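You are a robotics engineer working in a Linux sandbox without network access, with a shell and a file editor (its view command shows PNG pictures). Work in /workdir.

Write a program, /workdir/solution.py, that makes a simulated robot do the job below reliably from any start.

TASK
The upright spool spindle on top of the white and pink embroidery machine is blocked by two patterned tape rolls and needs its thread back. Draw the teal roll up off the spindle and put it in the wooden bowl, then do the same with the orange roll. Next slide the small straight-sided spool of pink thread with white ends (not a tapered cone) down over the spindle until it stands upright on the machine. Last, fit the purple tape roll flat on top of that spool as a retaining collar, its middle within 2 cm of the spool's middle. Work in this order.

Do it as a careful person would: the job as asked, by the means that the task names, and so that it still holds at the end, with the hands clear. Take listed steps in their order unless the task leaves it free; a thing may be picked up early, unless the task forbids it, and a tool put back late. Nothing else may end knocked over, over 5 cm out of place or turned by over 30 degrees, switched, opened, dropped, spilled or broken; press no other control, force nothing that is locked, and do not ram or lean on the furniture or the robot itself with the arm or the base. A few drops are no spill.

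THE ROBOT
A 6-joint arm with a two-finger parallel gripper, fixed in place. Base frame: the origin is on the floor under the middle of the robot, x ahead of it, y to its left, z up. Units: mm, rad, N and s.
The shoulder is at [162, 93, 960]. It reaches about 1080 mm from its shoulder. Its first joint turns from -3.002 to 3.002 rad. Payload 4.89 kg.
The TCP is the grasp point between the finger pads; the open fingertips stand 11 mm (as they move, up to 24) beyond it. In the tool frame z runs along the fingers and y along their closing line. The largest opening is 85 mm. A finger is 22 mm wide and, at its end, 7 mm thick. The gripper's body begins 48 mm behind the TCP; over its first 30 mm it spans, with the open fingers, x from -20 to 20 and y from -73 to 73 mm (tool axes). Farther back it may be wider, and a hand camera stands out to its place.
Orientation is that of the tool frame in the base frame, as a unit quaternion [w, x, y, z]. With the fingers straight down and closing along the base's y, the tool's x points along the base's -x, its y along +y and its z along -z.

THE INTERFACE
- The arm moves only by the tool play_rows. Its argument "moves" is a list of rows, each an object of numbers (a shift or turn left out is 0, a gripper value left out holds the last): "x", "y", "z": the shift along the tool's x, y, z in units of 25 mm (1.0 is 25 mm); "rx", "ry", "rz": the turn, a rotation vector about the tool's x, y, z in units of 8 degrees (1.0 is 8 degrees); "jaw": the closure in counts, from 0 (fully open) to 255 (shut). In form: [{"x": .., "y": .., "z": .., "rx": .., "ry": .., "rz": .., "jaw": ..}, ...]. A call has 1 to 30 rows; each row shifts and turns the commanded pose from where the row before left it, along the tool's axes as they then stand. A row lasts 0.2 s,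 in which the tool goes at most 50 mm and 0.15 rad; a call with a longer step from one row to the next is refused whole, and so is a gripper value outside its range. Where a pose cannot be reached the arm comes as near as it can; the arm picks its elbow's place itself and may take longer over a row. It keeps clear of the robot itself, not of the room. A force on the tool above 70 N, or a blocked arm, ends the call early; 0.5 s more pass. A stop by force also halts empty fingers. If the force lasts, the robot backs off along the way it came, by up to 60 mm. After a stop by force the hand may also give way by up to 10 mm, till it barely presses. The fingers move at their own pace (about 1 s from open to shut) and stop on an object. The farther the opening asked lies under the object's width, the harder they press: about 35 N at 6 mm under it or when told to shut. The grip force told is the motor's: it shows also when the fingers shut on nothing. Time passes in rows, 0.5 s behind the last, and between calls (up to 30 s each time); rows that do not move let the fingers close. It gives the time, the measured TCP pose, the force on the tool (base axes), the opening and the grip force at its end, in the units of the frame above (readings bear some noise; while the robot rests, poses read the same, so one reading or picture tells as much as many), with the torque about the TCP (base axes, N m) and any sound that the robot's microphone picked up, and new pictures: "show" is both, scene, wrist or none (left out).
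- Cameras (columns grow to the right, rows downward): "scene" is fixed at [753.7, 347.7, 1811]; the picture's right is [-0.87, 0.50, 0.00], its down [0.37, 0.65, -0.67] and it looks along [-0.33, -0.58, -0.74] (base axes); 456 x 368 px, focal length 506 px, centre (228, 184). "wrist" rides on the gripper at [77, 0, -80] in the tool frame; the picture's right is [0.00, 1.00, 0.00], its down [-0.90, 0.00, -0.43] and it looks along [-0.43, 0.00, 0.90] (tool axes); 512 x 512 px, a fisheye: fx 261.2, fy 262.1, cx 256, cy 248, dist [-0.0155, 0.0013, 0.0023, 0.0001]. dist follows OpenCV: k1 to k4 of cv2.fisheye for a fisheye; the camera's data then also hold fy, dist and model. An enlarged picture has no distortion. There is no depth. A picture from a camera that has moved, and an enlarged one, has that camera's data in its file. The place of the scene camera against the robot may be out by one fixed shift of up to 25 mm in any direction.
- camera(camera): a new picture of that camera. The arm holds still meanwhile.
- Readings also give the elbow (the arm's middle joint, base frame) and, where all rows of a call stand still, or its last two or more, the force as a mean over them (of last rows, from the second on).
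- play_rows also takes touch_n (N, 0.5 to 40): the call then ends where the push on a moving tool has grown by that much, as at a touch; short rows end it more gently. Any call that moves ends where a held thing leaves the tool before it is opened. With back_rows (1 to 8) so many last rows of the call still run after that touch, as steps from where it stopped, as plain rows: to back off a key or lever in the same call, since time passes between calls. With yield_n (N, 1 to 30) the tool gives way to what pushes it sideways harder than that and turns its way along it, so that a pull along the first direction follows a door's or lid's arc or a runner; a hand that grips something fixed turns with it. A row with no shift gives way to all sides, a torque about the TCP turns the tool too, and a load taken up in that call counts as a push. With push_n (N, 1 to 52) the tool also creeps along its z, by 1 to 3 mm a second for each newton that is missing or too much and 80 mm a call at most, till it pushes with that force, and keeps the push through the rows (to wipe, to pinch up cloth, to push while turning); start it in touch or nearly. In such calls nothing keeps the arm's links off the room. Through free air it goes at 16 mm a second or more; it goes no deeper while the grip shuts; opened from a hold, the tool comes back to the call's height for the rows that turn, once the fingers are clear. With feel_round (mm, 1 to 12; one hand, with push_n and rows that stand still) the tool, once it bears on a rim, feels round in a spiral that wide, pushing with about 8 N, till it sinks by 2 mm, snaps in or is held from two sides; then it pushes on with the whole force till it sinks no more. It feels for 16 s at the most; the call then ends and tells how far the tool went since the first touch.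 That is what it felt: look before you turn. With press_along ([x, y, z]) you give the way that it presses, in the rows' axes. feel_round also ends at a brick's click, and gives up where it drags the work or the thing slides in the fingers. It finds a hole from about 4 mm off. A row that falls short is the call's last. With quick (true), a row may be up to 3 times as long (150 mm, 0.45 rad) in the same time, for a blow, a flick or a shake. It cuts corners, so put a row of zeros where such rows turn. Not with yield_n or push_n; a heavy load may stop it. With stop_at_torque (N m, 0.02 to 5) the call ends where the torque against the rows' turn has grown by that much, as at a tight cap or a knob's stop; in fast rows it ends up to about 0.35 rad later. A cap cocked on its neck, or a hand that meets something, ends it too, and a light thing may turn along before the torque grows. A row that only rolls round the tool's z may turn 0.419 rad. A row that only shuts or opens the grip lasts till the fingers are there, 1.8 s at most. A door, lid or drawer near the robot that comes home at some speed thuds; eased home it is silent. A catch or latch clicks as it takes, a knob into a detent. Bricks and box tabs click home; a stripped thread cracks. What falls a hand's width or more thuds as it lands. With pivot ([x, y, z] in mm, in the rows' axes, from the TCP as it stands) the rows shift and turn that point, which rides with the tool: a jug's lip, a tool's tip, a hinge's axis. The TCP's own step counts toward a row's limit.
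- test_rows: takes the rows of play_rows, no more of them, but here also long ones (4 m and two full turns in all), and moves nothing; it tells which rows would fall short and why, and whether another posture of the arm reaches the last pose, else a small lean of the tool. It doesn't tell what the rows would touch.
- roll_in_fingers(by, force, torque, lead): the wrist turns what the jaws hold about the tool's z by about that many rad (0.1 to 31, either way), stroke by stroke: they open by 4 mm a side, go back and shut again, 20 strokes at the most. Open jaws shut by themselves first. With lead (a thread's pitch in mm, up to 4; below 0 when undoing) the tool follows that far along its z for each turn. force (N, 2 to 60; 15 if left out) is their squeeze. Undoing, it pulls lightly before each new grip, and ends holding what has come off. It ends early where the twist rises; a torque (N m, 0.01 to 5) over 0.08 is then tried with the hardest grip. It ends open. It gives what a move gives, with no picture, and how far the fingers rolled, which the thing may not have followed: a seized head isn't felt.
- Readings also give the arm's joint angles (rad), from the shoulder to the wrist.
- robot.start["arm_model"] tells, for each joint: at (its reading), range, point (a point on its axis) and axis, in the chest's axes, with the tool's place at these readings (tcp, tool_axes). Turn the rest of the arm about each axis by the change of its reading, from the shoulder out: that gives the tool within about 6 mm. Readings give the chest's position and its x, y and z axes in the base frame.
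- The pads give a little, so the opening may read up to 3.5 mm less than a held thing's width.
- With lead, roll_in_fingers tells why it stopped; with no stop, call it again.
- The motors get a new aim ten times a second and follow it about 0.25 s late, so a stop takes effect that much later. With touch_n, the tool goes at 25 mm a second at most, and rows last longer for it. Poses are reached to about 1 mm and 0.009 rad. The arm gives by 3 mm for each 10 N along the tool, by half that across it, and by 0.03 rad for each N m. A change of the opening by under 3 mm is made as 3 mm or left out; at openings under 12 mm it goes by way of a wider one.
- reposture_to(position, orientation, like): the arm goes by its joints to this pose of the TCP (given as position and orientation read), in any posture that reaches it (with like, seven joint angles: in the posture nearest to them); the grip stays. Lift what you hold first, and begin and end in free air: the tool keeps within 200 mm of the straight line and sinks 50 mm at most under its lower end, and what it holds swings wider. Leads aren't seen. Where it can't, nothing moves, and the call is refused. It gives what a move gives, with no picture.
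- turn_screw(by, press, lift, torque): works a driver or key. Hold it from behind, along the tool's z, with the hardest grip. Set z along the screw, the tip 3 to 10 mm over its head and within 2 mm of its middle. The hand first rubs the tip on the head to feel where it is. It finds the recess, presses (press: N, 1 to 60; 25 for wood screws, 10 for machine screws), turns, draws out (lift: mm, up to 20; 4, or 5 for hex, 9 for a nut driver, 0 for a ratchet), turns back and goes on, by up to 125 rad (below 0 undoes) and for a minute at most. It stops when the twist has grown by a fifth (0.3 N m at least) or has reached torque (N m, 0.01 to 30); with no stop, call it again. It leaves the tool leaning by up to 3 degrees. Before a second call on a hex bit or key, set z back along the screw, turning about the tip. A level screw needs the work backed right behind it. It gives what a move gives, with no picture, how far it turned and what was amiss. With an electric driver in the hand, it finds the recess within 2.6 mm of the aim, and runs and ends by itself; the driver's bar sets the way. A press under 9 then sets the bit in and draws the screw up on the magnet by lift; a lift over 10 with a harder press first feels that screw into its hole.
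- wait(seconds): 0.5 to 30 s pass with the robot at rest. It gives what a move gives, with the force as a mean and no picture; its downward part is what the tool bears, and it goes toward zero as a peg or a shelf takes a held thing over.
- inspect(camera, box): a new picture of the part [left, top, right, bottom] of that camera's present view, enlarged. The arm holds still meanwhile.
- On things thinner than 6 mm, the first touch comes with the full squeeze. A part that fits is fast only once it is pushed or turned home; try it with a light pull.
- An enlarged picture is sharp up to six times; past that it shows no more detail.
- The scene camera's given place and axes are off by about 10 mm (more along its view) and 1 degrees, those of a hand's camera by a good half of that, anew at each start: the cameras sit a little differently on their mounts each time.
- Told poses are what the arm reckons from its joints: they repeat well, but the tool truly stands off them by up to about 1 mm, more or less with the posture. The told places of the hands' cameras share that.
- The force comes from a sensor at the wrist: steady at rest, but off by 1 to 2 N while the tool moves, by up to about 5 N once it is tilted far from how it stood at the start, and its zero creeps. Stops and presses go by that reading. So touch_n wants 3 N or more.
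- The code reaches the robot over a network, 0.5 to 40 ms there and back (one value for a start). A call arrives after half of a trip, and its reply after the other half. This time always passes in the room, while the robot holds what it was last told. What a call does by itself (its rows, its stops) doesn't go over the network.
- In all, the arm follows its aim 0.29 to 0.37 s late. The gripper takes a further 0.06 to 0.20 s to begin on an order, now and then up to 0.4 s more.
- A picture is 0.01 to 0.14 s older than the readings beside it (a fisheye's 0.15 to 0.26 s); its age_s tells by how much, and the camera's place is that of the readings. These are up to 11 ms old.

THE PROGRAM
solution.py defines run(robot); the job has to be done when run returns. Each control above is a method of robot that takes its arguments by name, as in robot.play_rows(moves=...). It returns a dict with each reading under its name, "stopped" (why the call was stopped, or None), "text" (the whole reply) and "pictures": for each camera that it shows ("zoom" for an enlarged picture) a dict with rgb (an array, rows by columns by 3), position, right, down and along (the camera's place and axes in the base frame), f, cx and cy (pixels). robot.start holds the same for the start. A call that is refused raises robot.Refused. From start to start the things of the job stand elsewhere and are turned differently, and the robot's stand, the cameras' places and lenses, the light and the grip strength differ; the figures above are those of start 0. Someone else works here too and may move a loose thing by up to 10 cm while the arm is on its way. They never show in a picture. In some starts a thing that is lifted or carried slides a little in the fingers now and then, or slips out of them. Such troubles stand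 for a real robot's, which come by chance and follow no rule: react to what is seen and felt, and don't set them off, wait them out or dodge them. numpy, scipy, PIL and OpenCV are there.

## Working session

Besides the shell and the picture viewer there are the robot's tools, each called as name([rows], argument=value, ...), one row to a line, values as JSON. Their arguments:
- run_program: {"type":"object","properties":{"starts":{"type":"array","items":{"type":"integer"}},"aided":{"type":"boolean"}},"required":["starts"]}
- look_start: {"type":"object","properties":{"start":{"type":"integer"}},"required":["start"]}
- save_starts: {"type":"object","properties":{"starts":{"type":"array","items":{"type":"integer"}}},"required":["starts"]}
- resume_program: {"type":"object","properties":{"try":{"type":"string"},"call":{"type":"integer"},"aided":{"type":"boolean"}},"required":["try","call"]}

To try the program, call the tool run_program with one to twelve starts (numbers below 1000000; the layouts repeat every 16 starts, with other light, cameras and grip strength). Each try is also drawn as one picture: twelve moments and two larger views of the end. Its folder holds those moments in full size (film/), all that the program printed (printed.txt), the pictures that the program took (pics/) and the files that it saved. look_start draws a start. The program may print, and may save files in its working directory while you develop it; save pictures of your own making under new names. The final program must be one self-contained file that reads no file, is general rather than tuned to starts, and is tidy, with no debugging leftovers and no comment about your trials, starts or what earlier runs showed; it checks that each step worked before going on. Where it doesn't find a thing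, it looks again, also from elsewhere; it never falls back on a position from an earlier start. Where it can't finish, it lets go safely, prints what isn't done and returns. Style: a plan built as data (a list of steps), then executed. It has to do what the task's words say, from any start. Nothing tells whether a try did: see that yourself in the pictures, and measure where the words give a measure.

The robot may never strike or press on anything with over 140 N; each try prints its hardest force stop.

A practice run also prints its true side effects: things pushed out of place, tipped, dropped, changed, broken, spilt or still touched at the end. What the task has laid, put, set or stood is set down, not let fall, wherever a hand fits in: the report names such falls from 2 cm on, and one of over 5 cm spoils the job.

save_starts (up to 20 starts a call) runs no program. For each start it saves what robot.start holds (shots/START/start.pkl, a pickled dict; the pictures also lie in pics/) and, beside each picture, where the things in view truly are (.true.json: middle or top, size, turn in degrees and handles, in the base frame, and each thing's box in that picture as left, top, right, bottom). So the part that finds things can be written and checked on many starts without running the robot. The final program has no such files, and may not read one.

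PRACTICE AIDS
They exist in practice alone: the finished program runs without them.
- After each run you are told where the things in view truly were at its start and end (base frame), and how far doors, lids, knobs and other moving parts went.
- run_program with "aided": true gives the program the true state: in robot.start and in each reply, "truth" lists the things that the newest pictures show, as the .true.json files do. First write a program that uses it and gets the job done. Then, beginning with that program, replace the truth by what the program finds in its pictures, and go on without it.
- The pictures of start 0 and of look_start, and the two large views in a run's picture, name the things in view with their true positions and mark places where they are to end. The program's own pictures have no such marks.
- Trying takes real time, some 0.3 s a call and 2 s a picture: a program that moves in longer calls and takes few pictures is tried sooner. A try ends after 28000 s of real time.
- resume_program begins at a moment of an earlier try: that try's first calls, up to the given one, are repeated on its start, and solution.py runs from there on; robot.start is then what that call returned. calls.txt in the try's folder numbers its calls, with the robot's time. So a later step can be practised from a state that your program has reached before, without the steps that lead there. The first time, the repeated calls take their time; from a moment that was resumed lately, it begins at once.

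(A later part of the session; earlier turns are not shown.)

View /workdir/check111.png

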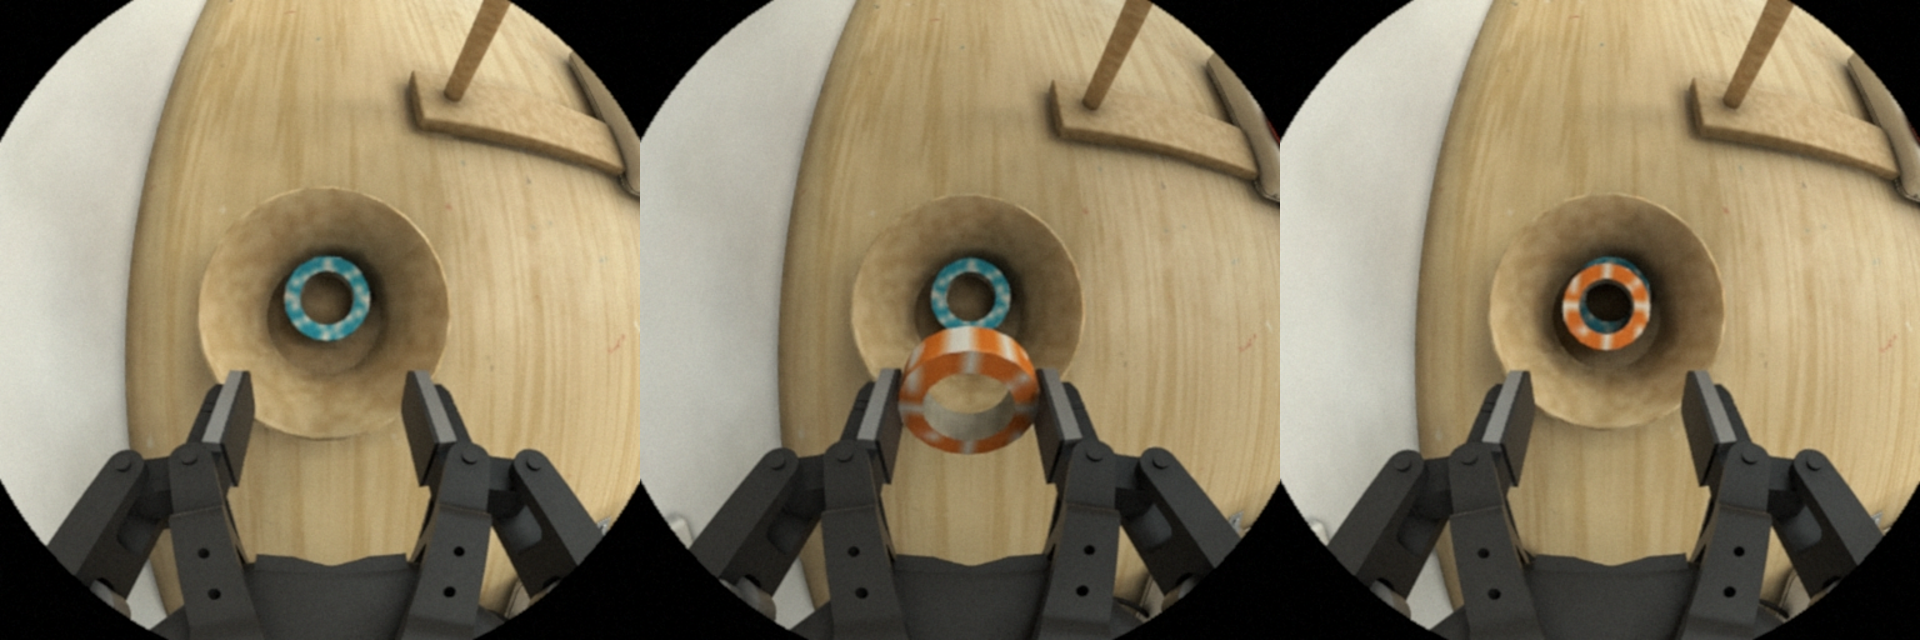

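run_program(starts=[112,113,114,115,516,1717,2918,4119,15320,26521,137722,948923])

```text
start 112: the program ran to its end; ended at 266 s after 178 calls; force stops 0; side effects: none; picture: runs/017_start112/film.png
truly, at the start (base frame, mm): washi tape middle [630.0, -10.0, 1177.0], turned 90.0 degrees; bead bowl middle [619.0, -410.0, 906.0], turned -71.0 degrees; washi tape middle [630.0, -10.0, 1162.0], turned 90.0 degrees; embroidery thread spool middle [398.0, -276.0, 903.0], turned 3.0 degrees; embroidery machine spool pin top [630.0, -8.0, 1155.0], turned -90.0 degrees; washi tape middle [436.0, -351.0, 887.0], turned 118.0 degrees; embroidery machine foot lever middle [575.0, 170.0, 1057.0], turned to 0.0 degrees (shut 0.0, open 50.0); embroidery machine handwheel middle [620.0, -140.0, 1090.0], turned to 0.0 degrees (shut 0.0, open 360.0); thread spool middle [849.0, 96.0, 1453.0], turned -92.0 degrees; thread spool middle [850.0, 29.0, 1453.0], turned -91.0 degrees; thread spool middle [846.0, 167.0, 1453.0], turned -85.0 degrees; thread spool middle [843.0, -32.0, 1453.0], turned -93.0 degrees; embroidery machine sew button middle [556.0, -78.0, 990.0], slid to -0.0 (shut 0.0, open 4.0); embroidery machine hoop carriage middle [465.0, 122.0, 938.0], slid to 0.0 (shut -2.0, open 170.0); thread spool middle [844.0, -102.0, 1453.0], turned -85.0 degrees
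truly, at the end (base frame, mm): washi tape middle [621.0, -414.0, 892.0], turned 35.0 degrees; bead bowl middle [619.0, -410.0, 906.0], turned -71.0 degrees; washi tape middle [618.0, -413.0, 907.0], turned 76.0 degrees; embroidery thread spool middle [630.0, -7.0, 1178.0], turned 3.0 degrees; embroidery machine spool pin top [630.0, -8.0, 1155.0], turned -90.0 degrees; washi tape middle [630.0, -8.0, 1208.0], turned 120.0 degrees; embroidery machine handwheel middle [620.0, -140.0, 1090.0], turned to 0.0 degrees (shut 0.0, open 360.0); embroidery machine sew button middle [556.0, -78.0, 990.0], slid to -0.0 (shut 0.0, open 4.0); embroidery machine power switch middle [365.0, -93.0, 903.0], turned to -25.0 degrees (shut -25.0, open 25.0); embroidery machine foot lever middle [575.0, 170.0, 1057.0], turned to 0.0 degrees (shut 0.0, open 50.0); embroidery machine hoop carriage middle [465.0, 122.0, 938.0], slid to 0.0 (shut -2.0, open 170.0); thread spool middle [844.0, -102.0, 1453.0], turned -85.0 degrees
truly, parts that move: embroidery machine foot lever turns from 0 (shut) to 50 (open) degrees: 0 at the start, 0 to 0 on the way, 0 at the end; embroidery machine handwheel turns from 0 (shut) to 360 (open) degrees: 0 at the start, 0 to 0 on the way, 0 at the end; embroidery machine sew button slides from 0 (shut) to 4 (open) mm: -0 at the start, -0 to -0 on the way, -0 at the end; embroidery machine hoop carriage slides from -2 (shut) to 170 (open) mm: 0 at the start, 0 to 0 on the way, 0 at the end; yarn winder swift turns from 0 (shut) to 360 (open) degrees: -0 at the start, -0 to -0 on the way, -0 at the end; yarn winder spindle turns from 0 (shut) to 360 (open) degrees: 0 at the start, 0 to 0 on the way, 0 at the end; embroidery machine power switch turns from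 -25 (shut) to 25 (open) degrees: -25 at the start, -25 to -25 on the way, -25 at the end; embroidery machine presser foot slides from 0 (shut) to 18 (open) mm: -0 at the start, -0 to -0 on the way, -0 at the end
find the machine
calibrate the hand's camera
find the things on the bench
put the teal roll in the bowl
put the orange roll in the bowl
measure the bare spindle
slide the pink spool onto the spindle
  it sits 0.4 mm off the spindle's axis, tilted by 0.3 degrees
fit the purple roll on top of the spool
  it sits 0.4 mm off the spindle's axis, tilted by 0.2 degrees
let go and take the hand away
all done

start 113: the program ran to its end; ended at 249 s after 173 calls; force stops 0; side effects: none; picture: runs/017_start113/film.png
truly, at the start (base frame, mm): washi tape middle [730.0, -10.0, 1177.0], turned 90.0 degrees; bead bowl middle [726.0, -325.0, 906.0], turned 169.0 degrees; washi tape middle [730.0, -10.0, 1162.0], turned 90.0 degrees; embroidery thread spool middle [463.0, -270.0, 903.0], turned 51.0 degrees; embroidery machine spool pin top [730.0, -8.0, 1155.0], turned -90.0 degrees; washi tape middle [510.0, -396.0, 887.0], turned -149.0 degrees
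truly, at the end (base frame, mm): washi tape middle [726.0, -325.0, 892.0], turned 90.0 degrees; bead bowl middle [726.0, -325.0, 906.0], turned 169.0 degrees; washi tape middle [724.0, -325.0, 907.0], turned 90.0 degrees; embroidery thread spool middle [730.0, -7.0, 1178.0], turned 51.0 degrees; embroidery machine spool pin top [730.0, -8.0, 1155.0], turned -90.0 degrees; washi tape middle [730.0, -8.0, 1208.0], turned -120.0 degrees; embroidery machine handwheel middle [720.0, -140.0, 1090.0], turned to 0.0 degrees (shut 0.0, open 360.0); embroidery machine sew button middle [656.0, -78.0, 990.0], slid to -0.0 (shut 0.0, open 4.0); embroidery machine power switch middle [465.0, -93.0, 903.0], turned to -25.0 degrees (shut -25.0, open 25.0); embroidery machine foot lever middle [675.0, 170.0, 1057.0], turned to 0.0 degrees (shut 0.0, open 50.0); embroidery machine hoop carriage middle [565.0, 122.0, 938.0], slid to 0.0 (shut -2.0, open 170.0); thread spool middle [944.0, -102.0, 1453.0], turned -85.0 degrees
truly, parts that move: embroidery machine handwheel turns from 0 (shut) to 360 (open) degrees: 0 at the start, 0 to 0 on the way, 0 at the end; embroidery machine foot lever turns from 0 (shut) to 50 (open) degrees: 0 at the start, 0 to 0 on the way, 0 at the end; embroidery machine sew button slides from 0 (shut) to 4 (open) mm: -0 at the start, -0 to -0 on the way, -0 at the end; embroidery machine hoop carriage slides from -2 (shut) to 170 (open) mm: 0 at the start, 0 to 0 on the way, 0 at the end; yarn winder swift turns from 0 (shut) to 360 (open) degrees: -0 at the start, -0 to -0 on the way, -0 at the end; yarn winder spindle turns from 0 (shut) to 360 (open) degrees: 0 at the start, 0 to 0 on the way, 0 at the end; embroidery machine power switch turns from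 -25 (shut) to 25 (open) degrees: -25 at the start, -25 to -25 on the way, -25 at the end; embroidery machine presser foot slides from 0 (shut) to 18 (open) mm: -0 at the start, -0 to -0 on the way, -0 at the end
find the machine
calibrate the hand's camera
find the things on the bench
put the teal roll in the bowl
put the orange roll in the bowl
measure the bare spindle
slide the pink spool onto the spindle
  it sits 0.5 mm off the spindle's axis, tilted by 0.1 degrees
fit the purple roll on top of the spool
  it sits 0.4 mm off the spindle's axis, tilted by 0.6 degrees
let go and take the hand away
all done

start 114: the program ran to its end; ended at 275 s after 189 calls; force stops 0; side effects: none; picture: runs/017_start114/film.png
truly, at the start (base frame, mm): washi tape middle [630.0, 40.0, 1177.0], turned 90.0 degrees; bead bowl middle [511.0, -157.0, 906.0], turned 138.0 degrees; washi tape middle [630.0, 40.0, 1162.0], turned 90.0 degrees; embroidery thread spool middle [379.0, -159.0, 903.0], turned 84.0 degrees; embroidery machine spool pin top [630.0, 42.0, 1155.0], turned -90.0 degrees; washi tape middle [456.0, -301.0, 887.0], turned -132.0 degrees; embroidery machine handwheel middle [620.0, -90.0, 1090.0], turned to 0.0 degrees (shut 0.0, open 360.0)
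truly, at the end (base frame, mm): washi tape middle [512.0, -156.0, 892.0], turned 105.0 degrees; bead bowl middle [511.0, -157.0, 906.0], turned 138.0 degrees; washi tape middle [511.0, -158.0, 907.0], turned 105.0 degrees; embroidery thread spool middle [630.0, 43.0, 1178.0], turned 85.0 degrees; washi tape middle [630.0, 42.0, 1208.0], turned -131.0 degrees; embroidery machine handwheel middle [620.0, -90.0, 1090.0], turned to 0.0 degrees (shut 0.0, open 360.0); embroidery machine sew button middle [556.0, -28.0, 990.0], slid to -0.0 (shut 0.0, open 4.0); embroidery machine power switch middle [365.0, -43.0, 903.0], turned to -25.0 degrees (shut -25.0, open 25.0); embroidery machine foot lever middle [575.0, 220.0, 1057.0], turned to 0.0 degrees (shut 0.0, open 50.0); embroidery machine hoop carriage middle [465.0, 172.0, 938.0], slid to 0.0 (shut -2.0, open 170.0)
truly, parts that move: embroidery machine handwheel turns from 0 (shut) to 360 (open) degrees: 0 at the start, 0 to 0 on the way, 0 at the end; embroidery machine sew button slides from 0 (shut) to 4 (open) mm: -0 at the start, -0 to -0 on the way, -0 at the end; embroidery machine foot lever turns from 0 (shut) to 50 (open) degrees: 0 at the start, 0 to 0 on the way, 0 at the end; embroidery machine hoop carriage slides from -2 (shut) to 170 (open) mm: 0 at the start, 0 to 0 on the way, 0 at the end; embroidery machine power switch turns from -25 (shut) to 25 (open) degrees: -25 at the start, -25 to -25 on the way, -25 at the end; yarn winder swift turns from 0 (shut) to 360 (open) degrees: -0 at the start, -0 to -0 on the way, -0 at the end; yarn winder spindle turns from 0 (shut) to 360 (open) degrees: 0 at the start, 0 to 0 on the way, 0 at the end; embroidery machine presser foot slides from 0 (shut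) to 18 (open) mm: -0 at the start, -0 to -0 on the way, -0 at the end
find the machine
calibrate the hand's camera
find the things on the bench
put the teal roll in the bowl
put the orange roll in the bowl
measure the bare spindle
slide the pink spool onto the spindle
  the pink spool does not show where it was
  it sits 0.7 mm off the spindle's axis, tilted by 0.0 degrees
fit the purple roll on top of the spool
  it sits 0.3 mm off the spindle's axis, tilted by 0.2 degrees
let go and take the hand away
all done

start 115: the program ran to its end; ended at 263 s after 175 calls; force stops 0; side effects: none; picture: runs/017_start115/film.png
truly, at the start (base frame, mm): washi tape middle [630.0, 90.0, 1177.0], turned 90.0 degrees; bead bowl middle [755.0, -317.0, 906.0], turned -94.0 degrees; washi tape middle [630.0, 90.0, 1162.0], turned 90.0 degrees; embroidery thread spool middle [387.0, -192.0, 903.0], turned 73.0 degrees; embroidery machine spool pin top [630.0, 92.0, 1155.0], turned -90.0 degrees; washi tape middle [389.0, -291.0, 887.0], turned -22.0 degrees; embroidery machine handwheel middle [620.0, -40.0, 1090.0], turned to 0.0 degrees (shut 0.0, open 360.0)
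truly, at the end (base frame, mm): washi tape middle [757.0, -325.0, 892.0], turned 31.0 degrees; bead bowl middle [754.0, -318.0, 906.0], turned -94.0 degrees; washi tape middle [751.0, -326.0, 907.0], turned 6.0 degrees; embroidery thread spool middle [629.0, 92.0, 1178.0], turned 72.0 degrees; embroidery machine spool pin top [630.0, 92.0, 1155.0], turned -90.0 degrees; washi tape middle [630.0, 92.0, 1208.0], turned 0.0 degrees; embroidery machine handwheel middle [620.0, -40.0, 1090.0], turned to 0.0 degrees (shut 0.0, open 360.0); embroidery machine sew button middle [556.0, 22.0, 990.0], slid to -0.0 (shut 0.0, open 4.0); embroidery machine power switch middle [365.0, 7.0, 903.0], turned to -25.0 degrees (shut -25.0, open 25.0); embroidery machine foot lever middle [575.0, 270.0, 1057.0], turned to 0.0 degrees (shut 0.0, open 50.0); embroidery machine hoop carriage middle [465.0, 222.0, 938.0], slid to 0.0 (shut -2.0, open 170.0)
truly, parts that move: embroidery machine handwheel turns from 0 (shut) to 360 (open) degrees: 0 at the start, 0 to 0 on the way, 0 at the end; embroidery machine sew button slides from 0 (shut) to 4 (open) mm: -0 at the start, -0 to -0 on the way, -0 at the end; embroidery machine foot lever turns from 0 (shut) to 50 (open) degrees: 0 at the start, 0 to 0 on the way, 0 at the end; embroidery machine hoop carriage slides from -2 (shut) to 170 (open) mm: 0 at the start, 0 to 0 on the way, 0 at the end; embroidery machine power switch turns from -25 (shut) to 25 (open) degrees: -25 at the start, -25 to -25 on the way, -25 at the end; yarn winder swift turns from 0 (shut) to 360 (open) degrees: -0 at the start, -0 to -0 on the way, -0 at the end; yarn winder spindle turns from 0 (shut) to 360 (open) degrees: 0 at the start, 0 to 0 on the way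, 0 at the end; embroidery machine presser foot slides from 0 (shut) to 18 (open) mm: -0 at the start, -0 to -0 on the way, -0 at the end
find the machine
calibrate the hand's camera
find the things on the bench
put the teal roll in the bowl
put the orange roll in the bowl
measure the bare spindle
slide the pink spool onto the spindle
  it sits 0.4 mm off the spindle's axis, tilted by 1.1 degrees
fit the purple roll on top of the spool
  it sits 0.5 mm off the spindle's axis, tilted by 0.5 degrees
let go and take the hand away
all done

start 516: the program ran to its end; ended at 541 s after 323 calls; force stops 0; side effects: none; picture: runs/017_start516/film.png
truly, at the start (base frame, mm): washi tape middle [730.0, 90.0, 1177.0], turned 90.0 degrees; bead bowl middle [648.0, -92.0, 906.0], turned 173.0 degrees; washi tape middle [730.0, 90.0, 1162.0], turned 90.0 degrees; embroidery thread spool middle [509.0, -121.0, 903.0], turned -128.0 degrees; embroidery machine spool pin top [730.0, 92.0, 1155.0], turned -90.0 degrees; washi tape middle [470.0, -310.0, 887.0], turned -126.0 degrees
truly, at the end (base frame, mm): washi tape middle [645.0, -91.0, 892.0], turned 53.0 degrees; bead bowl middle [648.0, -92.0, 906.0], turned 173.0 degrees; washi tape middle [650.0, -92.0, 907.0], turned 120.0 degrees; embroidery thread spool middle [730.0, 93.0, 1178.0], turned -113.0 degrees; washi tape middle [730.0, 93.0, 1208.0], turned -120.0 degrees; embroidery machine handwheel middle [720.0, -40.0, 1090.0], turned to 0.0 degrees (shut 0.0, open 360.0); embroidery machine sew button middle [656.0, 22.0, 990.0], slid to -0.0 (shut 0.0, open 4.0); embroidery machine power switch middle [465.0, 7.0, 903.0], turned to -25.0 degrees (shut -25.0, open 25.0);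 embroidery machine foot lever middle [674.0, 270.0, 1057.0], turned to 0.0 degrees (shut 0.0, open 50.0); embroidery machine hoop carriage middle [565.0, 222.0, 938.0], slid to 0.0 (shut -2.0, open 170.0)
truly, parts that move: embroidery machine handwheel turns from 0 (shut) to 360 (open) degrees: 0 at the start, 0 to 0 on the way, 0 at the end; embroidery machine foot lever turns from 0 (shut) to 50 (open) degrees: 0 at the start, 0 to 0 on the way, 0 at the end; embroidery machine sew button slides from 0 (shut) to 4 (open) mm: -0 at the start, -0 to -0 on the way, -0 at the end; embroidery machine hoop carriage slides from -2 (shut) to 170 (open) mm: 0 at the start, 0 to 0 on the way, 0 at the end; embroidery machine power switch turns from -25 (shut) to 25 (open) degrees: -25 at the start, -25 to -25 on the way, -25 at the end; yarn winder swift turns from 0 (shut) to 360 (open) degrees: -0 at the start, -0 to -0 on the way, -0 at the end; yarn winder spindle turns from 0 (shut) to 360 (open) degrees: 0 at the start, 0 to 0 on the way, 0 at the end; embroidery machine needle bar slides from -1 (shut) to 21 (open) mm: -0 at the start, -0 to -0 on the way, -0 at the end
find the machine
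calibrate the hand's camera
find the things on the bench
put the teal roll in the bowl
put the orange roll in the bowl
measure the bare spindle
slide the pink spool onto the spindle
  the pink spool does not show where it was
  the pink spool slipped out of the fingers
  the pink spool is off its seat by [1.4 1.1 3. ]
  the arm was stopped on its way
  the pink spool is off its seat by [-1.   1.   5.1]
  the pink spool is off its seat by [2.  0.4 5.2]
  the pink spool is off its seat by [2.  0.2 5.2]
  the pink spool does not go down onto its seat
  it sits 0.3 mm off the spindle's axis, tilted by 0.1 degrees
fit the purple roll on top of the spool
  it sits 0.4 mm off the spindle's axis, tilted by 0.3 degrees
let go and take the hand away
all done

start 1717: the program ran to its end; ended at 258 s after 172 calls; force stops 0; side effects: none; picture: runs/017_start1717/film.png
truly, at the start (base frame, mm): washi tape middle [630.0, -10.0, 1177.0], turned 90.0 degrees; bead bowl middle [586.0, -401.0, 906.0], turned 39.0 degrees; washi tape middle [630.0, -10.0, 1162.0], turned 90.0 degrees; embroidery thread spool middle [444.0, -196.0, 903.0], turned -27.0 degrees; embroidery machine spool pin top [630.0, -8.0, 1155.0], turned -90.0 degrees; washi tape middle [404.0, -374.0, 887.0], turned -45.0 degrees; embroidery machine foot lever middle [575.0, 170.0, 1057.0], turned to 0.0 degrees (shut 0.0, open 50.0); embroidery machine handwheel middle [620.0, -140.0, 1090.0], turned to 0.0 degrees (shut 0.0, open 360.0)
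truly, at the end (base frame, mm): washi tape middle [586.0, -403.0, 892.0], turned 45.0 degrees; bead bowl middle [586.0, -401.0, 906.0], turned 39.0 degrees; washi tape middle [586.0, -402.0, 907.0], turned 15.0 degrees; embroidery thread spool middle [630.0, -8.0, 1178.0], turned 22.0 degrees; embroidery machine spool pin top [630.0, -8.0, 1155.0], turned -90.0 degrees; washi tape middle [630.0, -8.0, 1208.0], turned -46.0 degrees; embroidery machine handwheel middle [620.0, -140.0, 1090.0], turned to 0.0 degrees (shut 0.0, open 360.0); embroidery machine sew button middle [556.0, -78.0, 990.0], slid to -0.0 (shut 0.0, open 4.0); embroidery machine power switch middle [365.0, -93.0, 903.0], turned to -25.0 degrees (shut -25.0, open 25.0); embroidery machine foot lever middle [575.0, 170.0, 1057.0], turned to 0.0 degrees (shut 0.0, open 50.0); embroidery machine hoop carriage middle [465.0, 122.0, 938.0], slid to 0.0 (shut -2.0, open 170.0); thread spool middle [844.0, -102.0, 1453.0], turned -85.0 degrees
truly, parts that move: embroidery machine foot lever turns from 0 (shut) to 50 (open) degrees: 0 at the start, 0 to 0 on the way, 0 at the end; embroidery machine handwheel turns from 0 (shut) to 360 (open) degrees: 0 at the start, 0 to 0 on the way, 0 at the end; embroidery machine sew button slides from 0 (shut) to 4 (open) mm: -0 at the start, -0 to -0 on the way, -0 at the end; embroidery machine hoop carriage slides from -2 (shut) to 170 (open) mm: 0 at the start, 0 to 0 on the way, 0 at the end; yarn winder swift turns from 0 (shut) to 360 (open) degrees: -0 at the start, -0 to -0 on the way, -0 at the end; yarn winder spindle turns from 0 (shut) to 360 (open) degrees: 0 at the start, 0 to 0 on the way, 0 at the end; embroidery machine power switch turns from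 -25 (shut) to 25 (open) degrees: -25 at the start, -25 to -25 on the way, -25 at the end; embroidery machine needle bar slides from -1 (shut) to 21 (open) mm: -0 at the start, -0 to -0 on the way, -0 at the end
find the machine
calibrate the hand's camera
find the things on the bench
put the teal roll in the bowl
put the orange roll in the bowl
measure the bare spindle
slide the pink spool onto the spindle
  it sits 0.3 mm off the spindle's axis, tilted by 0.2 degrees
fit the purple roll on top of the spool
  it sits 0.5 mm off the spindle's axis, tilted by 0.4 degrees
let go and take the hand away
all done

start 2918: the program ran to its end; ended at 430 s after 257 calls; force stops 0; side effects: none; picture: runs/017_start2918/film.png
truly, at the start (base frame, mm): washi tape middle [630.0, 90.0, 1177.0], turned 90.0 degrees; bead bowl middle [778.0, -240.0, 906.0], turned 9.0 degrees; washi tape middle [630.0, 90.0, 1162.0], turned 90.0 degrees; embroidery thread spool middle [422.0, -115.0, 903.0], turned 111.0 degrees; embroidery machine spool pin top [630.0, 92.0, 1155.0], turned -90.0 degrees; washi tape middle [412.0, -240.0, 887.0], turned 41.0 degrees; embroidery machine foot lever middle [575.0, 270.0, 1057.0], turned to 0.0 degrees (shut 0.0, open 50.0)
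truly, at the end (base frame, mm): washi tape middle [777.0, -245.0, 892.0], turned 33.0 degrees; bead bowl middle [777.0, -241.0, 906.0], turned 9.0 degrees; washi tape middle [778.0, -243.0, 907.0], turned 38.0 degrees; embroidery thread spool middle [630.0, 92.0, 1178.0], turned 23.0 degrees; embroidery machine spool pin top [630.0, 92.0, 1155.0], turned -90.0 degrees; washi tape middle [631.0, 92.0, 1208.0], turned 42.0 degrees; embroidery machine handwheel middle [620.0, -40.0, 1090.0], turned to 0.0 degrees (shut 0.0, open 360.0); embroidery machine sew button middle [556.0, 22.0, 990.0], slid to -0.0 (shut 0.0, open 4.0); embroidery machine power switch middle [365.0, 7.0, 903.0], turned to -25.0 degrees (shut -25.0, open 25.0); embroidery machine foot lever middle [575.0, 270.0, 1057.0], turned to 0.0 degrees (shut 0.0, open 50.0); embroidery machine hoop carriage middle [465.0, 222.0, 938.0], slid to 0.0 (shut -2.0, open 170.0); thread spool middle [844.0, -2.0, 1453.0], turned -85.0 degrees
truly, parts that move: embroidery machine foot lever turns from 0 (shut) to 50 (open) degrees: 0 at the start, 0 to 0 on the way, 0 at the end; embroidery machine handwheel turns from 0 (shut) to 360 (open) degrees: 0 at the start, 0 to 0 on the way, 0 at the end; embroidery machine sew button slides from 0 (shut) to 4 (open) mm: -0 at the start, -0 to -0 on the way, -0 at the end; embroidery machine hoop carriage slides from -2 (shut) to 170 (open) mm: 0 at the start, 0 to 0 on the way, 0 at the end; embroidery machine power switch turns from -25 (shut) to 25 (open) degrees: -25 at the start, -25 to -25 on the way, -25 at the end; yarn winder swift turns from 0 (shut) to 360 (open) degrees: -0 at the start, -0 to -0 on the way, -0 at the end; yarn winder spindle turns from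 0 (shut) to 360 (open) degrees: 0 at the start, 0 to 0 on the way, 0 at the end; embroidery machine needle bar slides from -1 (shut) to 21 (open) mm: -0 at the start, -0 to -0 on the way, -0 at the end
find the machine
calibrate the hand's camera
find the things on the bench
put the teal roll in the bowl
put the orange roll in the bowl
measure the bare spindle
slide the pink spool onto the spindle
  the pink spool does not show where it was
  it sits 0.1 mm off the spindle's axis, tilted by 0.2 degrees
fit the purple roll on top of the spool
  it sits 0.4 mm off the spindle's axis, tilted by 0.5 degrees
let go and take the hand away
all done

start 4119: the program ran to its end; ended at 254 s after 179 calls; force stops 0; side effects: none; picture: runs/017_start4119/film.png
truly, at the start (base frame, mm): washi tape middle [630.0, 40.0, 1177.0], turned 90.0 degrees; bead bowl middle [598.0, -220.0, 906.0], turned 21.0 degrees; washi tape middle [630.0, 40.0, 1162.0], turned 90.0 degrees; embroidery thread spool middle [448.0, -232.0, 903.0], turned -134.0 degrees; embroidery machine spool pin top [630.0, 42.0, 1155.0], turned -90.0 degrees; washi tape middle [456.0, -318.0, 887.0], turned -137.0 degrees; embroidery machine handwheel middle [620.0, -90.0, 1090.0], turned to 0.0 degrees (shut 0.0, open 360.0)
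truly, at the end (base frame, mm): washi tape middle [600.0, -220.0, 892.0], turned 78.0 degrees; bead bowl middle [598.0, -220.0, 906.0], turned 21.0 degrees; washi tape middle [597.0, -220.0, 907.0], turned 79.0 degrees; embroidery thread spool middle [629.0, 42.0, 1178.0], turned -133.0 degrees; embroidery machine spool pin top [630.0, 42.0, 1155.0], turned -90.0 degrees; washi tape middle [629.0, 42.0, 1208.0], turned -136.0 degrees; embroidery machine handwheel middle [620.0, -90.0, 1090.0], turned to 0.0 degrees (shut 0.0, open 360.0); embroidery machine sew button middle [556.0, -28.0, 990.0], slid to -0.0 (shut 0.0, open 4.0); embroidery machine power switch middle [365.0, -43.0, 903.0], turned to -25.0 degrees (shut -25.0, open 25.0); embroidery machine foot lever middle [575.0, 220.0, 1057.0], turned to 0.0 degrees (shut 0.0, open 50.0); embroidery machine hoop carriage middle [465.0, 172.0, 938.0], slid to 0.0 (shut -2.0, open 170.0); thread spool middle [844.0, -52.0, 1453.0], turned -85.0 degrees
truly, parts that move: embroidery machine handwheel turns from 0 (shut) to 360 (open) degrees: 0 at the start, 0 to 0 on the way, 0 at the end; embroidery machine sew button slides from 0 (shut) to 4 (open) mm: -0 at the start, -0 to -0 on the way, -0 at the end; embroidery machine foot lever turns from 0 (shut) to 50 (open) degrees: 0 at the start, 0 to 0 on the way, 0 at the end; embroidery machine hoop carriage slides from -2 (shut) to 170 (open) mm: 0 at the start, 0 to 0 on the way, 0 at the end; yarn winder swift turns from 0 (shut) to 360 (open) degrees: -0 at the start, -0 to -0 on the way, -0 at the end; yarn winder spindle turns from 0 (shut) to 360 (open) degrees: 0 at the start, 0 to 0 on the way, 0 at the end; embroidery machine power switch turns from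 -25 (shut) to 25 (open) degrees: -25 at the start, -25 to -25 on the way, -25 at the end; embroidery machine needle bar slides from -1 (shut) to 21 (open) mm: -0 at the start, -0 to -0 on the way, -0 at the end
find the machine
calibrate the hand's camera
find the things on the bench
put the teal roll in the bowl
put the orange roll in the bowl
measure the bare spindle
slide the pink spool onto the spindle
  it sits 1.4 mm off the spindle's axis, tilted by 0.2 degrees
fit the purple roll on top of the spool
  it sits 1.6 mm off the spindle's axis, tilted by 0.3 degrees
let go and take the hand away
all done

start 15320: the program ran to its end; ended at 255 s after 174 calls; force stops 0; side effects: none; picture: runs/017_start15320/film.png
truly, at the start (base frame, mm): washi tape middle [730.0, -10.0, 1177.0], turned 90.0 degrees; bead bowl middle [790.0, -407.0, 906.0], turned 167.0 degrees; washi tape middle [730.0, -10.0, 1162.0], turned 90.0 degrees; embroidery thread spool middle [482.0, -240.0, 903.0], turned 144.0 degrees; embroidery machine spool pin top [730.0, -8.0, 1155.0], turned -90.0 degrees; washi tape middle [534.0, -348.0, 887.0], turned 101.0 degrees; embroidery machine foot lever middle [675.0, 170.0, 1057.0], turned to 0.0 degrees (shut 0.0, open 50.0)
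truly, at the end (base frame, mm): washi tape middle [793.0, -415.0, 892.0], turned 0.0 degrees; bead bowl middle [790.0, -407.0, 906.0], turned 167.0 degrees; washi tape middle [791.0, -413.0, 907.0], turned 50.0 degrees; embroidery thread spool middle [730.0, -8.0, 1178.0], turned 145.0 degrees; embroidery machine spool pin top [730.0, -8.0, 1155.0], turned -90.0 degrees; washi tape middle [731.0, -8.0, 1208.0], turned 107.0 degrees; embroidery machine handwheel middle [720.0, -140.0, 1090.0], turned to 0.0 degrees (shut 0.0, open 360.0); embroidery machine sew button middle [656.0, -78.0, 990.0], slid to -0.0 (shut 0.0, open 4.0); embroidery machine power switch middle [465.0, -93.0, 903.0], turned to -25.0 degrees (shut -25.0, open 25.0); embroidery machine foot lever middle [675.0, 170.0, 1057.0], turned to 0.0 degrees (shut 0.0, open 50.0); embroidery machine hoop carriage middle [565.0, 122.0, 938.0], slid to 0.0 (shut -2.0, open 170.0); thread spool middle [944.0, -102.0, 1453.0], turned -85.0 degrees
truly, parts that move: embroidery machine foot lever turns from 0 (shut) to 50 (open) degrees: 0 at the start, 0 to 0 on the way, 0 at the end; embroidery machine handwheel turns from 0 (shut) to 360 (open) degrees: 0 at the start, 0 to 0 on the way, 0 at the end; embroidery machine sew button slides from 0 (shut) to 4 (open) mm: -0 at the start, -0 to -0 on the way, -0 at the end; embroidery machine hoop carriage slides from -2 (shut) to 170 (open) mm: 0 at the start, 0 to 0 on the way, 0 at the end; yarn winder swift turns from 0 (shut) to 360 (open) degrees: -0 at the start, -0 to -0 on the way, -0 at the end; yarn winder spindle turns from 0 (shut) to 360 (open) degrees: 0 at the start, 0 to 0 on the way, 0 at the end; embroidery machine power switch turns from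 -25 (shut) to 25 (open) degrees: -25 at the start, -25 to -25 on the way, -25 at the end; embroidery machine presser foot slides from 0 (shut) to 18 (open) mm: -0 at the start, -0 to -0 on the way, -0 at the end
find the machine
calibrate the hand's camera
find the things on the bench
put the teal roll in the bowl
put the orange roll in the bowl
measure the bare spindle
slide the pink spool onto the spindle
  it sits 0.1 mm off the spindle's axis, tilted by 0.1 degrees
fit the purple roll on top of the spool
  it sits 0.3 mm off the spindle's axis, tilted by 0.1 degrees
let go and take the hand away
all done

start 26521: the program ran to its end; ended at 256 s after 174 calls; force stops 0; side effects: none; picture: runs/017_start26521/film.png
truly, at the start (base frame, mm): washi tape middle [630.0, -10.0, 1177.0], turned 90.0 degrees; bead bowl middle [666.0, -331.0, 906.0], turned 26.0 degrees; washi tape middle [630.0, -10.0, 1162.0], turned 90.0 degrees; embroidery thread spool middle [389.0, -268.0, 903.0], turned -16.0 degrees; embroidery machine spool pin top [630.0, -8.0, 1155.0], turned -90.0 degrees; washi tape middle [460.0, -357.0, 887.0], turned 50.0 degrees; embroidery machine handwheel middle [620.0, -140.0, 1090.0], turned to 0.0 degrees (shut 0.0, open 360.0); embroidery machine foot lever middle [575.0, 170.0, 1057.0], turned to 0.0 degrees (shut 0.0, open 50.0); embroidery machine sew button middle [556.0, -78.0, 990.0], slid to -0.0 (shut 0.0, open 4.0)
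truly, at the end (base frame, mm): washi tape middle [667.0, -332.0, 892.0], turned 89.0 degrees; bead bowl middle [666.0, -331.0, 906.0], turned 26.0 degrees; washi tape middle [664.0, -330.0, 907.0], turned 60.0 degrees; embroidery thread spool middle [631.0, -8.0, 1178.0], turned -17.0 degrees; washi tape middle [630.0, -8.0, 1208.0], turned 60.0 degrees; embroidery machine handwheel middle [620.0, -140.0, 1090.0], turned to 0.0 degrees (shut 0.0, open 360.0); embroidery machine sew button middle [556.0, -78.0, 990.0], slid to -0.0 (shut 0.0, open 4.0); embroidery machine power switch middle [365.0, -93.0, 903.0], turned to -25.0 degrees (shut -25.0, open 25.0); embroidery machine foot lever middle [575.0, 170.0, 1057.0], turned to 0.0 degrees (shut 0.0, open 50.0); embroidery machine presser foot middle [611.0, 122.0, 995.0], slid to -0.0 (shut 0.0, open 18.0); embroidery machine hoop carriage middle [465.0, 122.0, 938.0], slid to 0.0 (shut -2.0, open 170.0)
truly, parts that move: embroidery machine handwheel turns from 0 (shut) to 360 (open) degrees: 0 at the start, 0 to 0 on the way, 0 at the end; embroidery machine foot lever turns from 0 (shut) to 50 (open) degrees: 0 at the start, 0 to 0 on the way, 0 at the end; embroidery machine sew button slides from 0 (shut) to 4 (open) mm: -0 at the start, -0 to -0 on the way, -0 at the end; embroidery machine hoop carriage slides from -2 (shut) to 170 (open) mm: 0 at the start, 0 to 0 on the way, 0 at the end; yarn winder swift turns from 0 (shut) to 360 (open) degrees: -0 at the start, -0 to -0 on the way, -0 at the end; yarn winder spindle turns from 0 (shut) to 360 (open) degrees: 0 at the start, 0 to 0 on the way, 0 at the end; embroidery machine power switch turns from -25 (shut) to 25 (open) degrees: -25 at the start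, -25 to -25 on the way, -25 at the end; embroidery machine needle bar slides from -1 (shut) to 21 (open) mm: -0 at the start, -0 to -0 on the way, -0 at the end
find the machine
calibrate the hand's camera
find the things on the bench
put the teal roll in the bowl
put the orange roll in the bowl
measure the bare spindle
slide the pink spool onto the spindle
  it sits 0.6 mm off the spindle's axis, tilted by 0.0 degrees
fit the purple roll on top of the spool
  it sits 0.5 mm off the spindle's axis, tilted by 0.3 degrees
let go and take the hand away
all done

start 137722: the program ran to its end; ended at 262 s after 177 calls; force stops 0; side effects: none; picture: runs/017_start137722/film.png
truly, at the start (base frame, mm): washi tape middle [730.0, 90.0, 1177.0], turned 90.0 degrees; bead bowl middle [650.0, -169.0, 906.0], turned 178.0 degrees; washi tape middle [730.0, 90.0, 1162.0], turned 90.0 degrees; embroidery thread spool middle [456.0, -134.0, 903.0], turned -99.0 degrees; embroidery machine spool pin top [730.0, 92.0, 1155.0], turned -90.0 degrees; washi tape middle [518.0, -324.0, 887.0], turned -176.0 degrees; embroidery machine handwheel middle [720.0, -40.0, 1090.0], turned to 0.0 degrees (shut 0.0, open 360.0)
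truly, at the end (base frame, mm): washi tape middle [651.0, -170.0, 892.0], turned 90.0 degrees; bead bowl middle [650.0, -169.0, 906.0], turned 178.0 degrees; washi tape middle [650.0, -170.0, 907.0], turned 90.0 degrees; embroidery thread spool middle [731.0, 92.0, 1178.0], turned -100.0 degrees; embroidery machine spool pin top [730.0, 92.0, 1155.0], turned -90.0 degrees; washi tape middle [731.0, 92.0, 1208.0], turned -120.0 degrees; embroidery machine handwheel middle [720.0, -40.0, 1090.0], turned to 0.0 degrees (shut 0.0, open 360.0); embroidery machine sew button middle [656.0, 22.0, 990.0], slid to -0.0 (shut 0.0, open 4.0); embroidery machine power switch middle [465.0, 7.0, 903.0], turned to -25.0 degrees (shut -25.0, open 25.0); embroidery machine foot lever middle [675.0, 270.0, 1057.0], turned to 0.0 degrees (shut 0.0, open 50.0); embroidery machine presser foot middle [711.0, 222.0, 995.0], slid to -0.0 (shut 0.0, open 18.0); embroidery machine hoop carriage middle [565.0, 222.0, 938.0], slid to 0.0 (shut -2.0, open 170.0); thread spool middle [944.0, -2.0, 1453.0], turned -85.0 degrees
truly, parts that move: embroidery machine handwheel turns from 0 (shut) to 360 (open) degrees: 0 at the start, 0 to 0 on the way, 0 at the end; embroidery machine foot lever turns from 0 (shut) to 50 (open) degrees: 0 at the start, 0 to 0 on the way, 0 at the end; embroidery machine sew button slides from 0 (shut) to 4 (open) mm: -0 at the start, -0 to -0 on the way, -0 at the end; embroidery machine hoop carriage slides from -2 (shut) to 170 (open) mm: 0 at the start, 0 to 0 on the way, 0 at the end; yarn winder swift turns from 0 (shut) to 360 (open) degrees: -0 at the start, -0 to -0 on the way, -0 at the end; yarn winder spindle turns from 0 (shut) to 360 (open) degrees: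 0 at the start, 0 to 0 on the way, 0 at the end; embroidery machine power switch turns from -25 (shut) to 25 (open) degrees: -25 at the start, -25 to -25 on the way, -25 at the end; embroidery machine needle bar slides from -1 (shut) to 21 (open) mm: -0 at the start, -0 to -0 on the way, -0 at the end
find the machine
calibrate the hand's camera
find the things on the bench
put the teal roll in the bowl
put the orange roll in the bowl
measure the bare spindle
slide the pink spool onto the spindle
  it sits 0.4 mm off the spindle's axis, tilted by 0.2 degrees
fit the purple roll on top of the spool
  it sits 0.8 mm off the spindle's axis, tilted by 0.5 degrees
let go and take the hand away
all done

start 948923: the program ran to its end; ended at 281 s after 192 calls; force stops 0; side effects: none; picture: runs/017_start948923/film.png
truly, at the start (base frame, mm): washi tape middle [680.0, -10.0, 1177.0], turned 90.0 degrees; bead bowl middle [657.0, -440.0, 906.0], turned -174.0 degrees; washi tape middle [680.0, -10.0, 1162.0], turned 90.0 degrees; embroidery thread spool middle [452.0, -212.0, 903.0], turned -75.0 degrees; embroidery machine spool pin top [680.0, -8.0, 1155.0], turned -90.0 degrees; washi tape middle [439.0, -422.0, 887.0], turned 113.0 degrees
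truly, at the end (base frame, mm): washi tape middle [656.0, -446.0, 892.0], turned 0.0 degrees; bead bowl middle [657.0, -440.0, 906.0], turned -174.0 degrees; washi tape middle [657.0, -446.0, 907.0], turned 0.0 degrees; embroidery thread spool middle [680.0, -9.0, 1178.0], turned -66.0 degrees; embroidery machine spool pin top [680.0, -8.0, 1155.0], turned -90.0 degrees; washi tape middle [679.0, -9.0, 1208.0], turned 120.0 degrees; embroidery machine handwheel middle [670.0, -140.0, 1090.0], turned to 0.0 degrees (shut 0.0, open 360.0); embroidery machine sew button middle [606.0, -78.0, 990.0], slid to -0.0 (shut 0.0, open 4.0); embroidery machine power switch middle [415.0, -93.0, 903.0], turned to -25.0 degrees (shut -25.0, open 25.0); embroidery machine foot lever middle [625.0, 170.0, 1057.0], turned to 0.0 degrees (shut 0.0, open 50.0); embroidery machine presser foot middle [661.0, 122.0, 995.0], slid to -0.0 (shut 0.0, open 18.0); embroidery machine hoop carriage middle [515.0, 122.0, 938.0], slid to 0.0 (shut -2.0, open 170.0)
truly, parts that move: embroidery machine handwheel turns from 0 (shut) to 360 (open) degrees: 0 at the start, 0 to 0 on the way, 0 at the end; embroidery machine foot lever turns from 0 (shut) to 50 (open) degrees: 0 at the start, 0 to 0 on the way, 0 at the end; embroidery machine sew button slides from 0 (shut) to 4 (open) mm: -0 at the start, -0 to -0 on the way, -0 at the end; embroidery machine hoop carriage slides from -2 (shut) to 170 (open) mm: 0 at the start, 0 to 0 on the way, 0 at the end; yarn winder swift turns from 0 (shut) to 360 (open) degrees: -0 at the start, -0 to -0 on the way, -0 at the end; yarn winder spindle turns from 0 (shut) to 360 (open) degrees: 0 at the start, 0 to 0 on the way, 0 at the end; embroidery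 machine power switch turns from -25 (shut) to 25 (open) degrees: -25 at the start, -25 to -25 on the way, -25 at the end; embroidery machine needle bar slides from -1 (shut) to 21 (open) mm: -0 at the start, -0 to -0 on the way, -0 at the end
find the machine
calibrate the hand's camera
find the things on the bench
put the teal roll in the bowl
put the orange roll in the bowl
measure the bare spindle
slide the pink spool onto the spindle
  the pink spool is not between the fingers
  the pink spool does not show where it was
  it sits 0.7 mm off the spindle's axis, tilted by 0.1 degrees
fit the purple roll on top of the spool
  it sits 1.2 mm off the spindle's axis, tilted by 0.3 degrees
let go and take the hand away
all done
```

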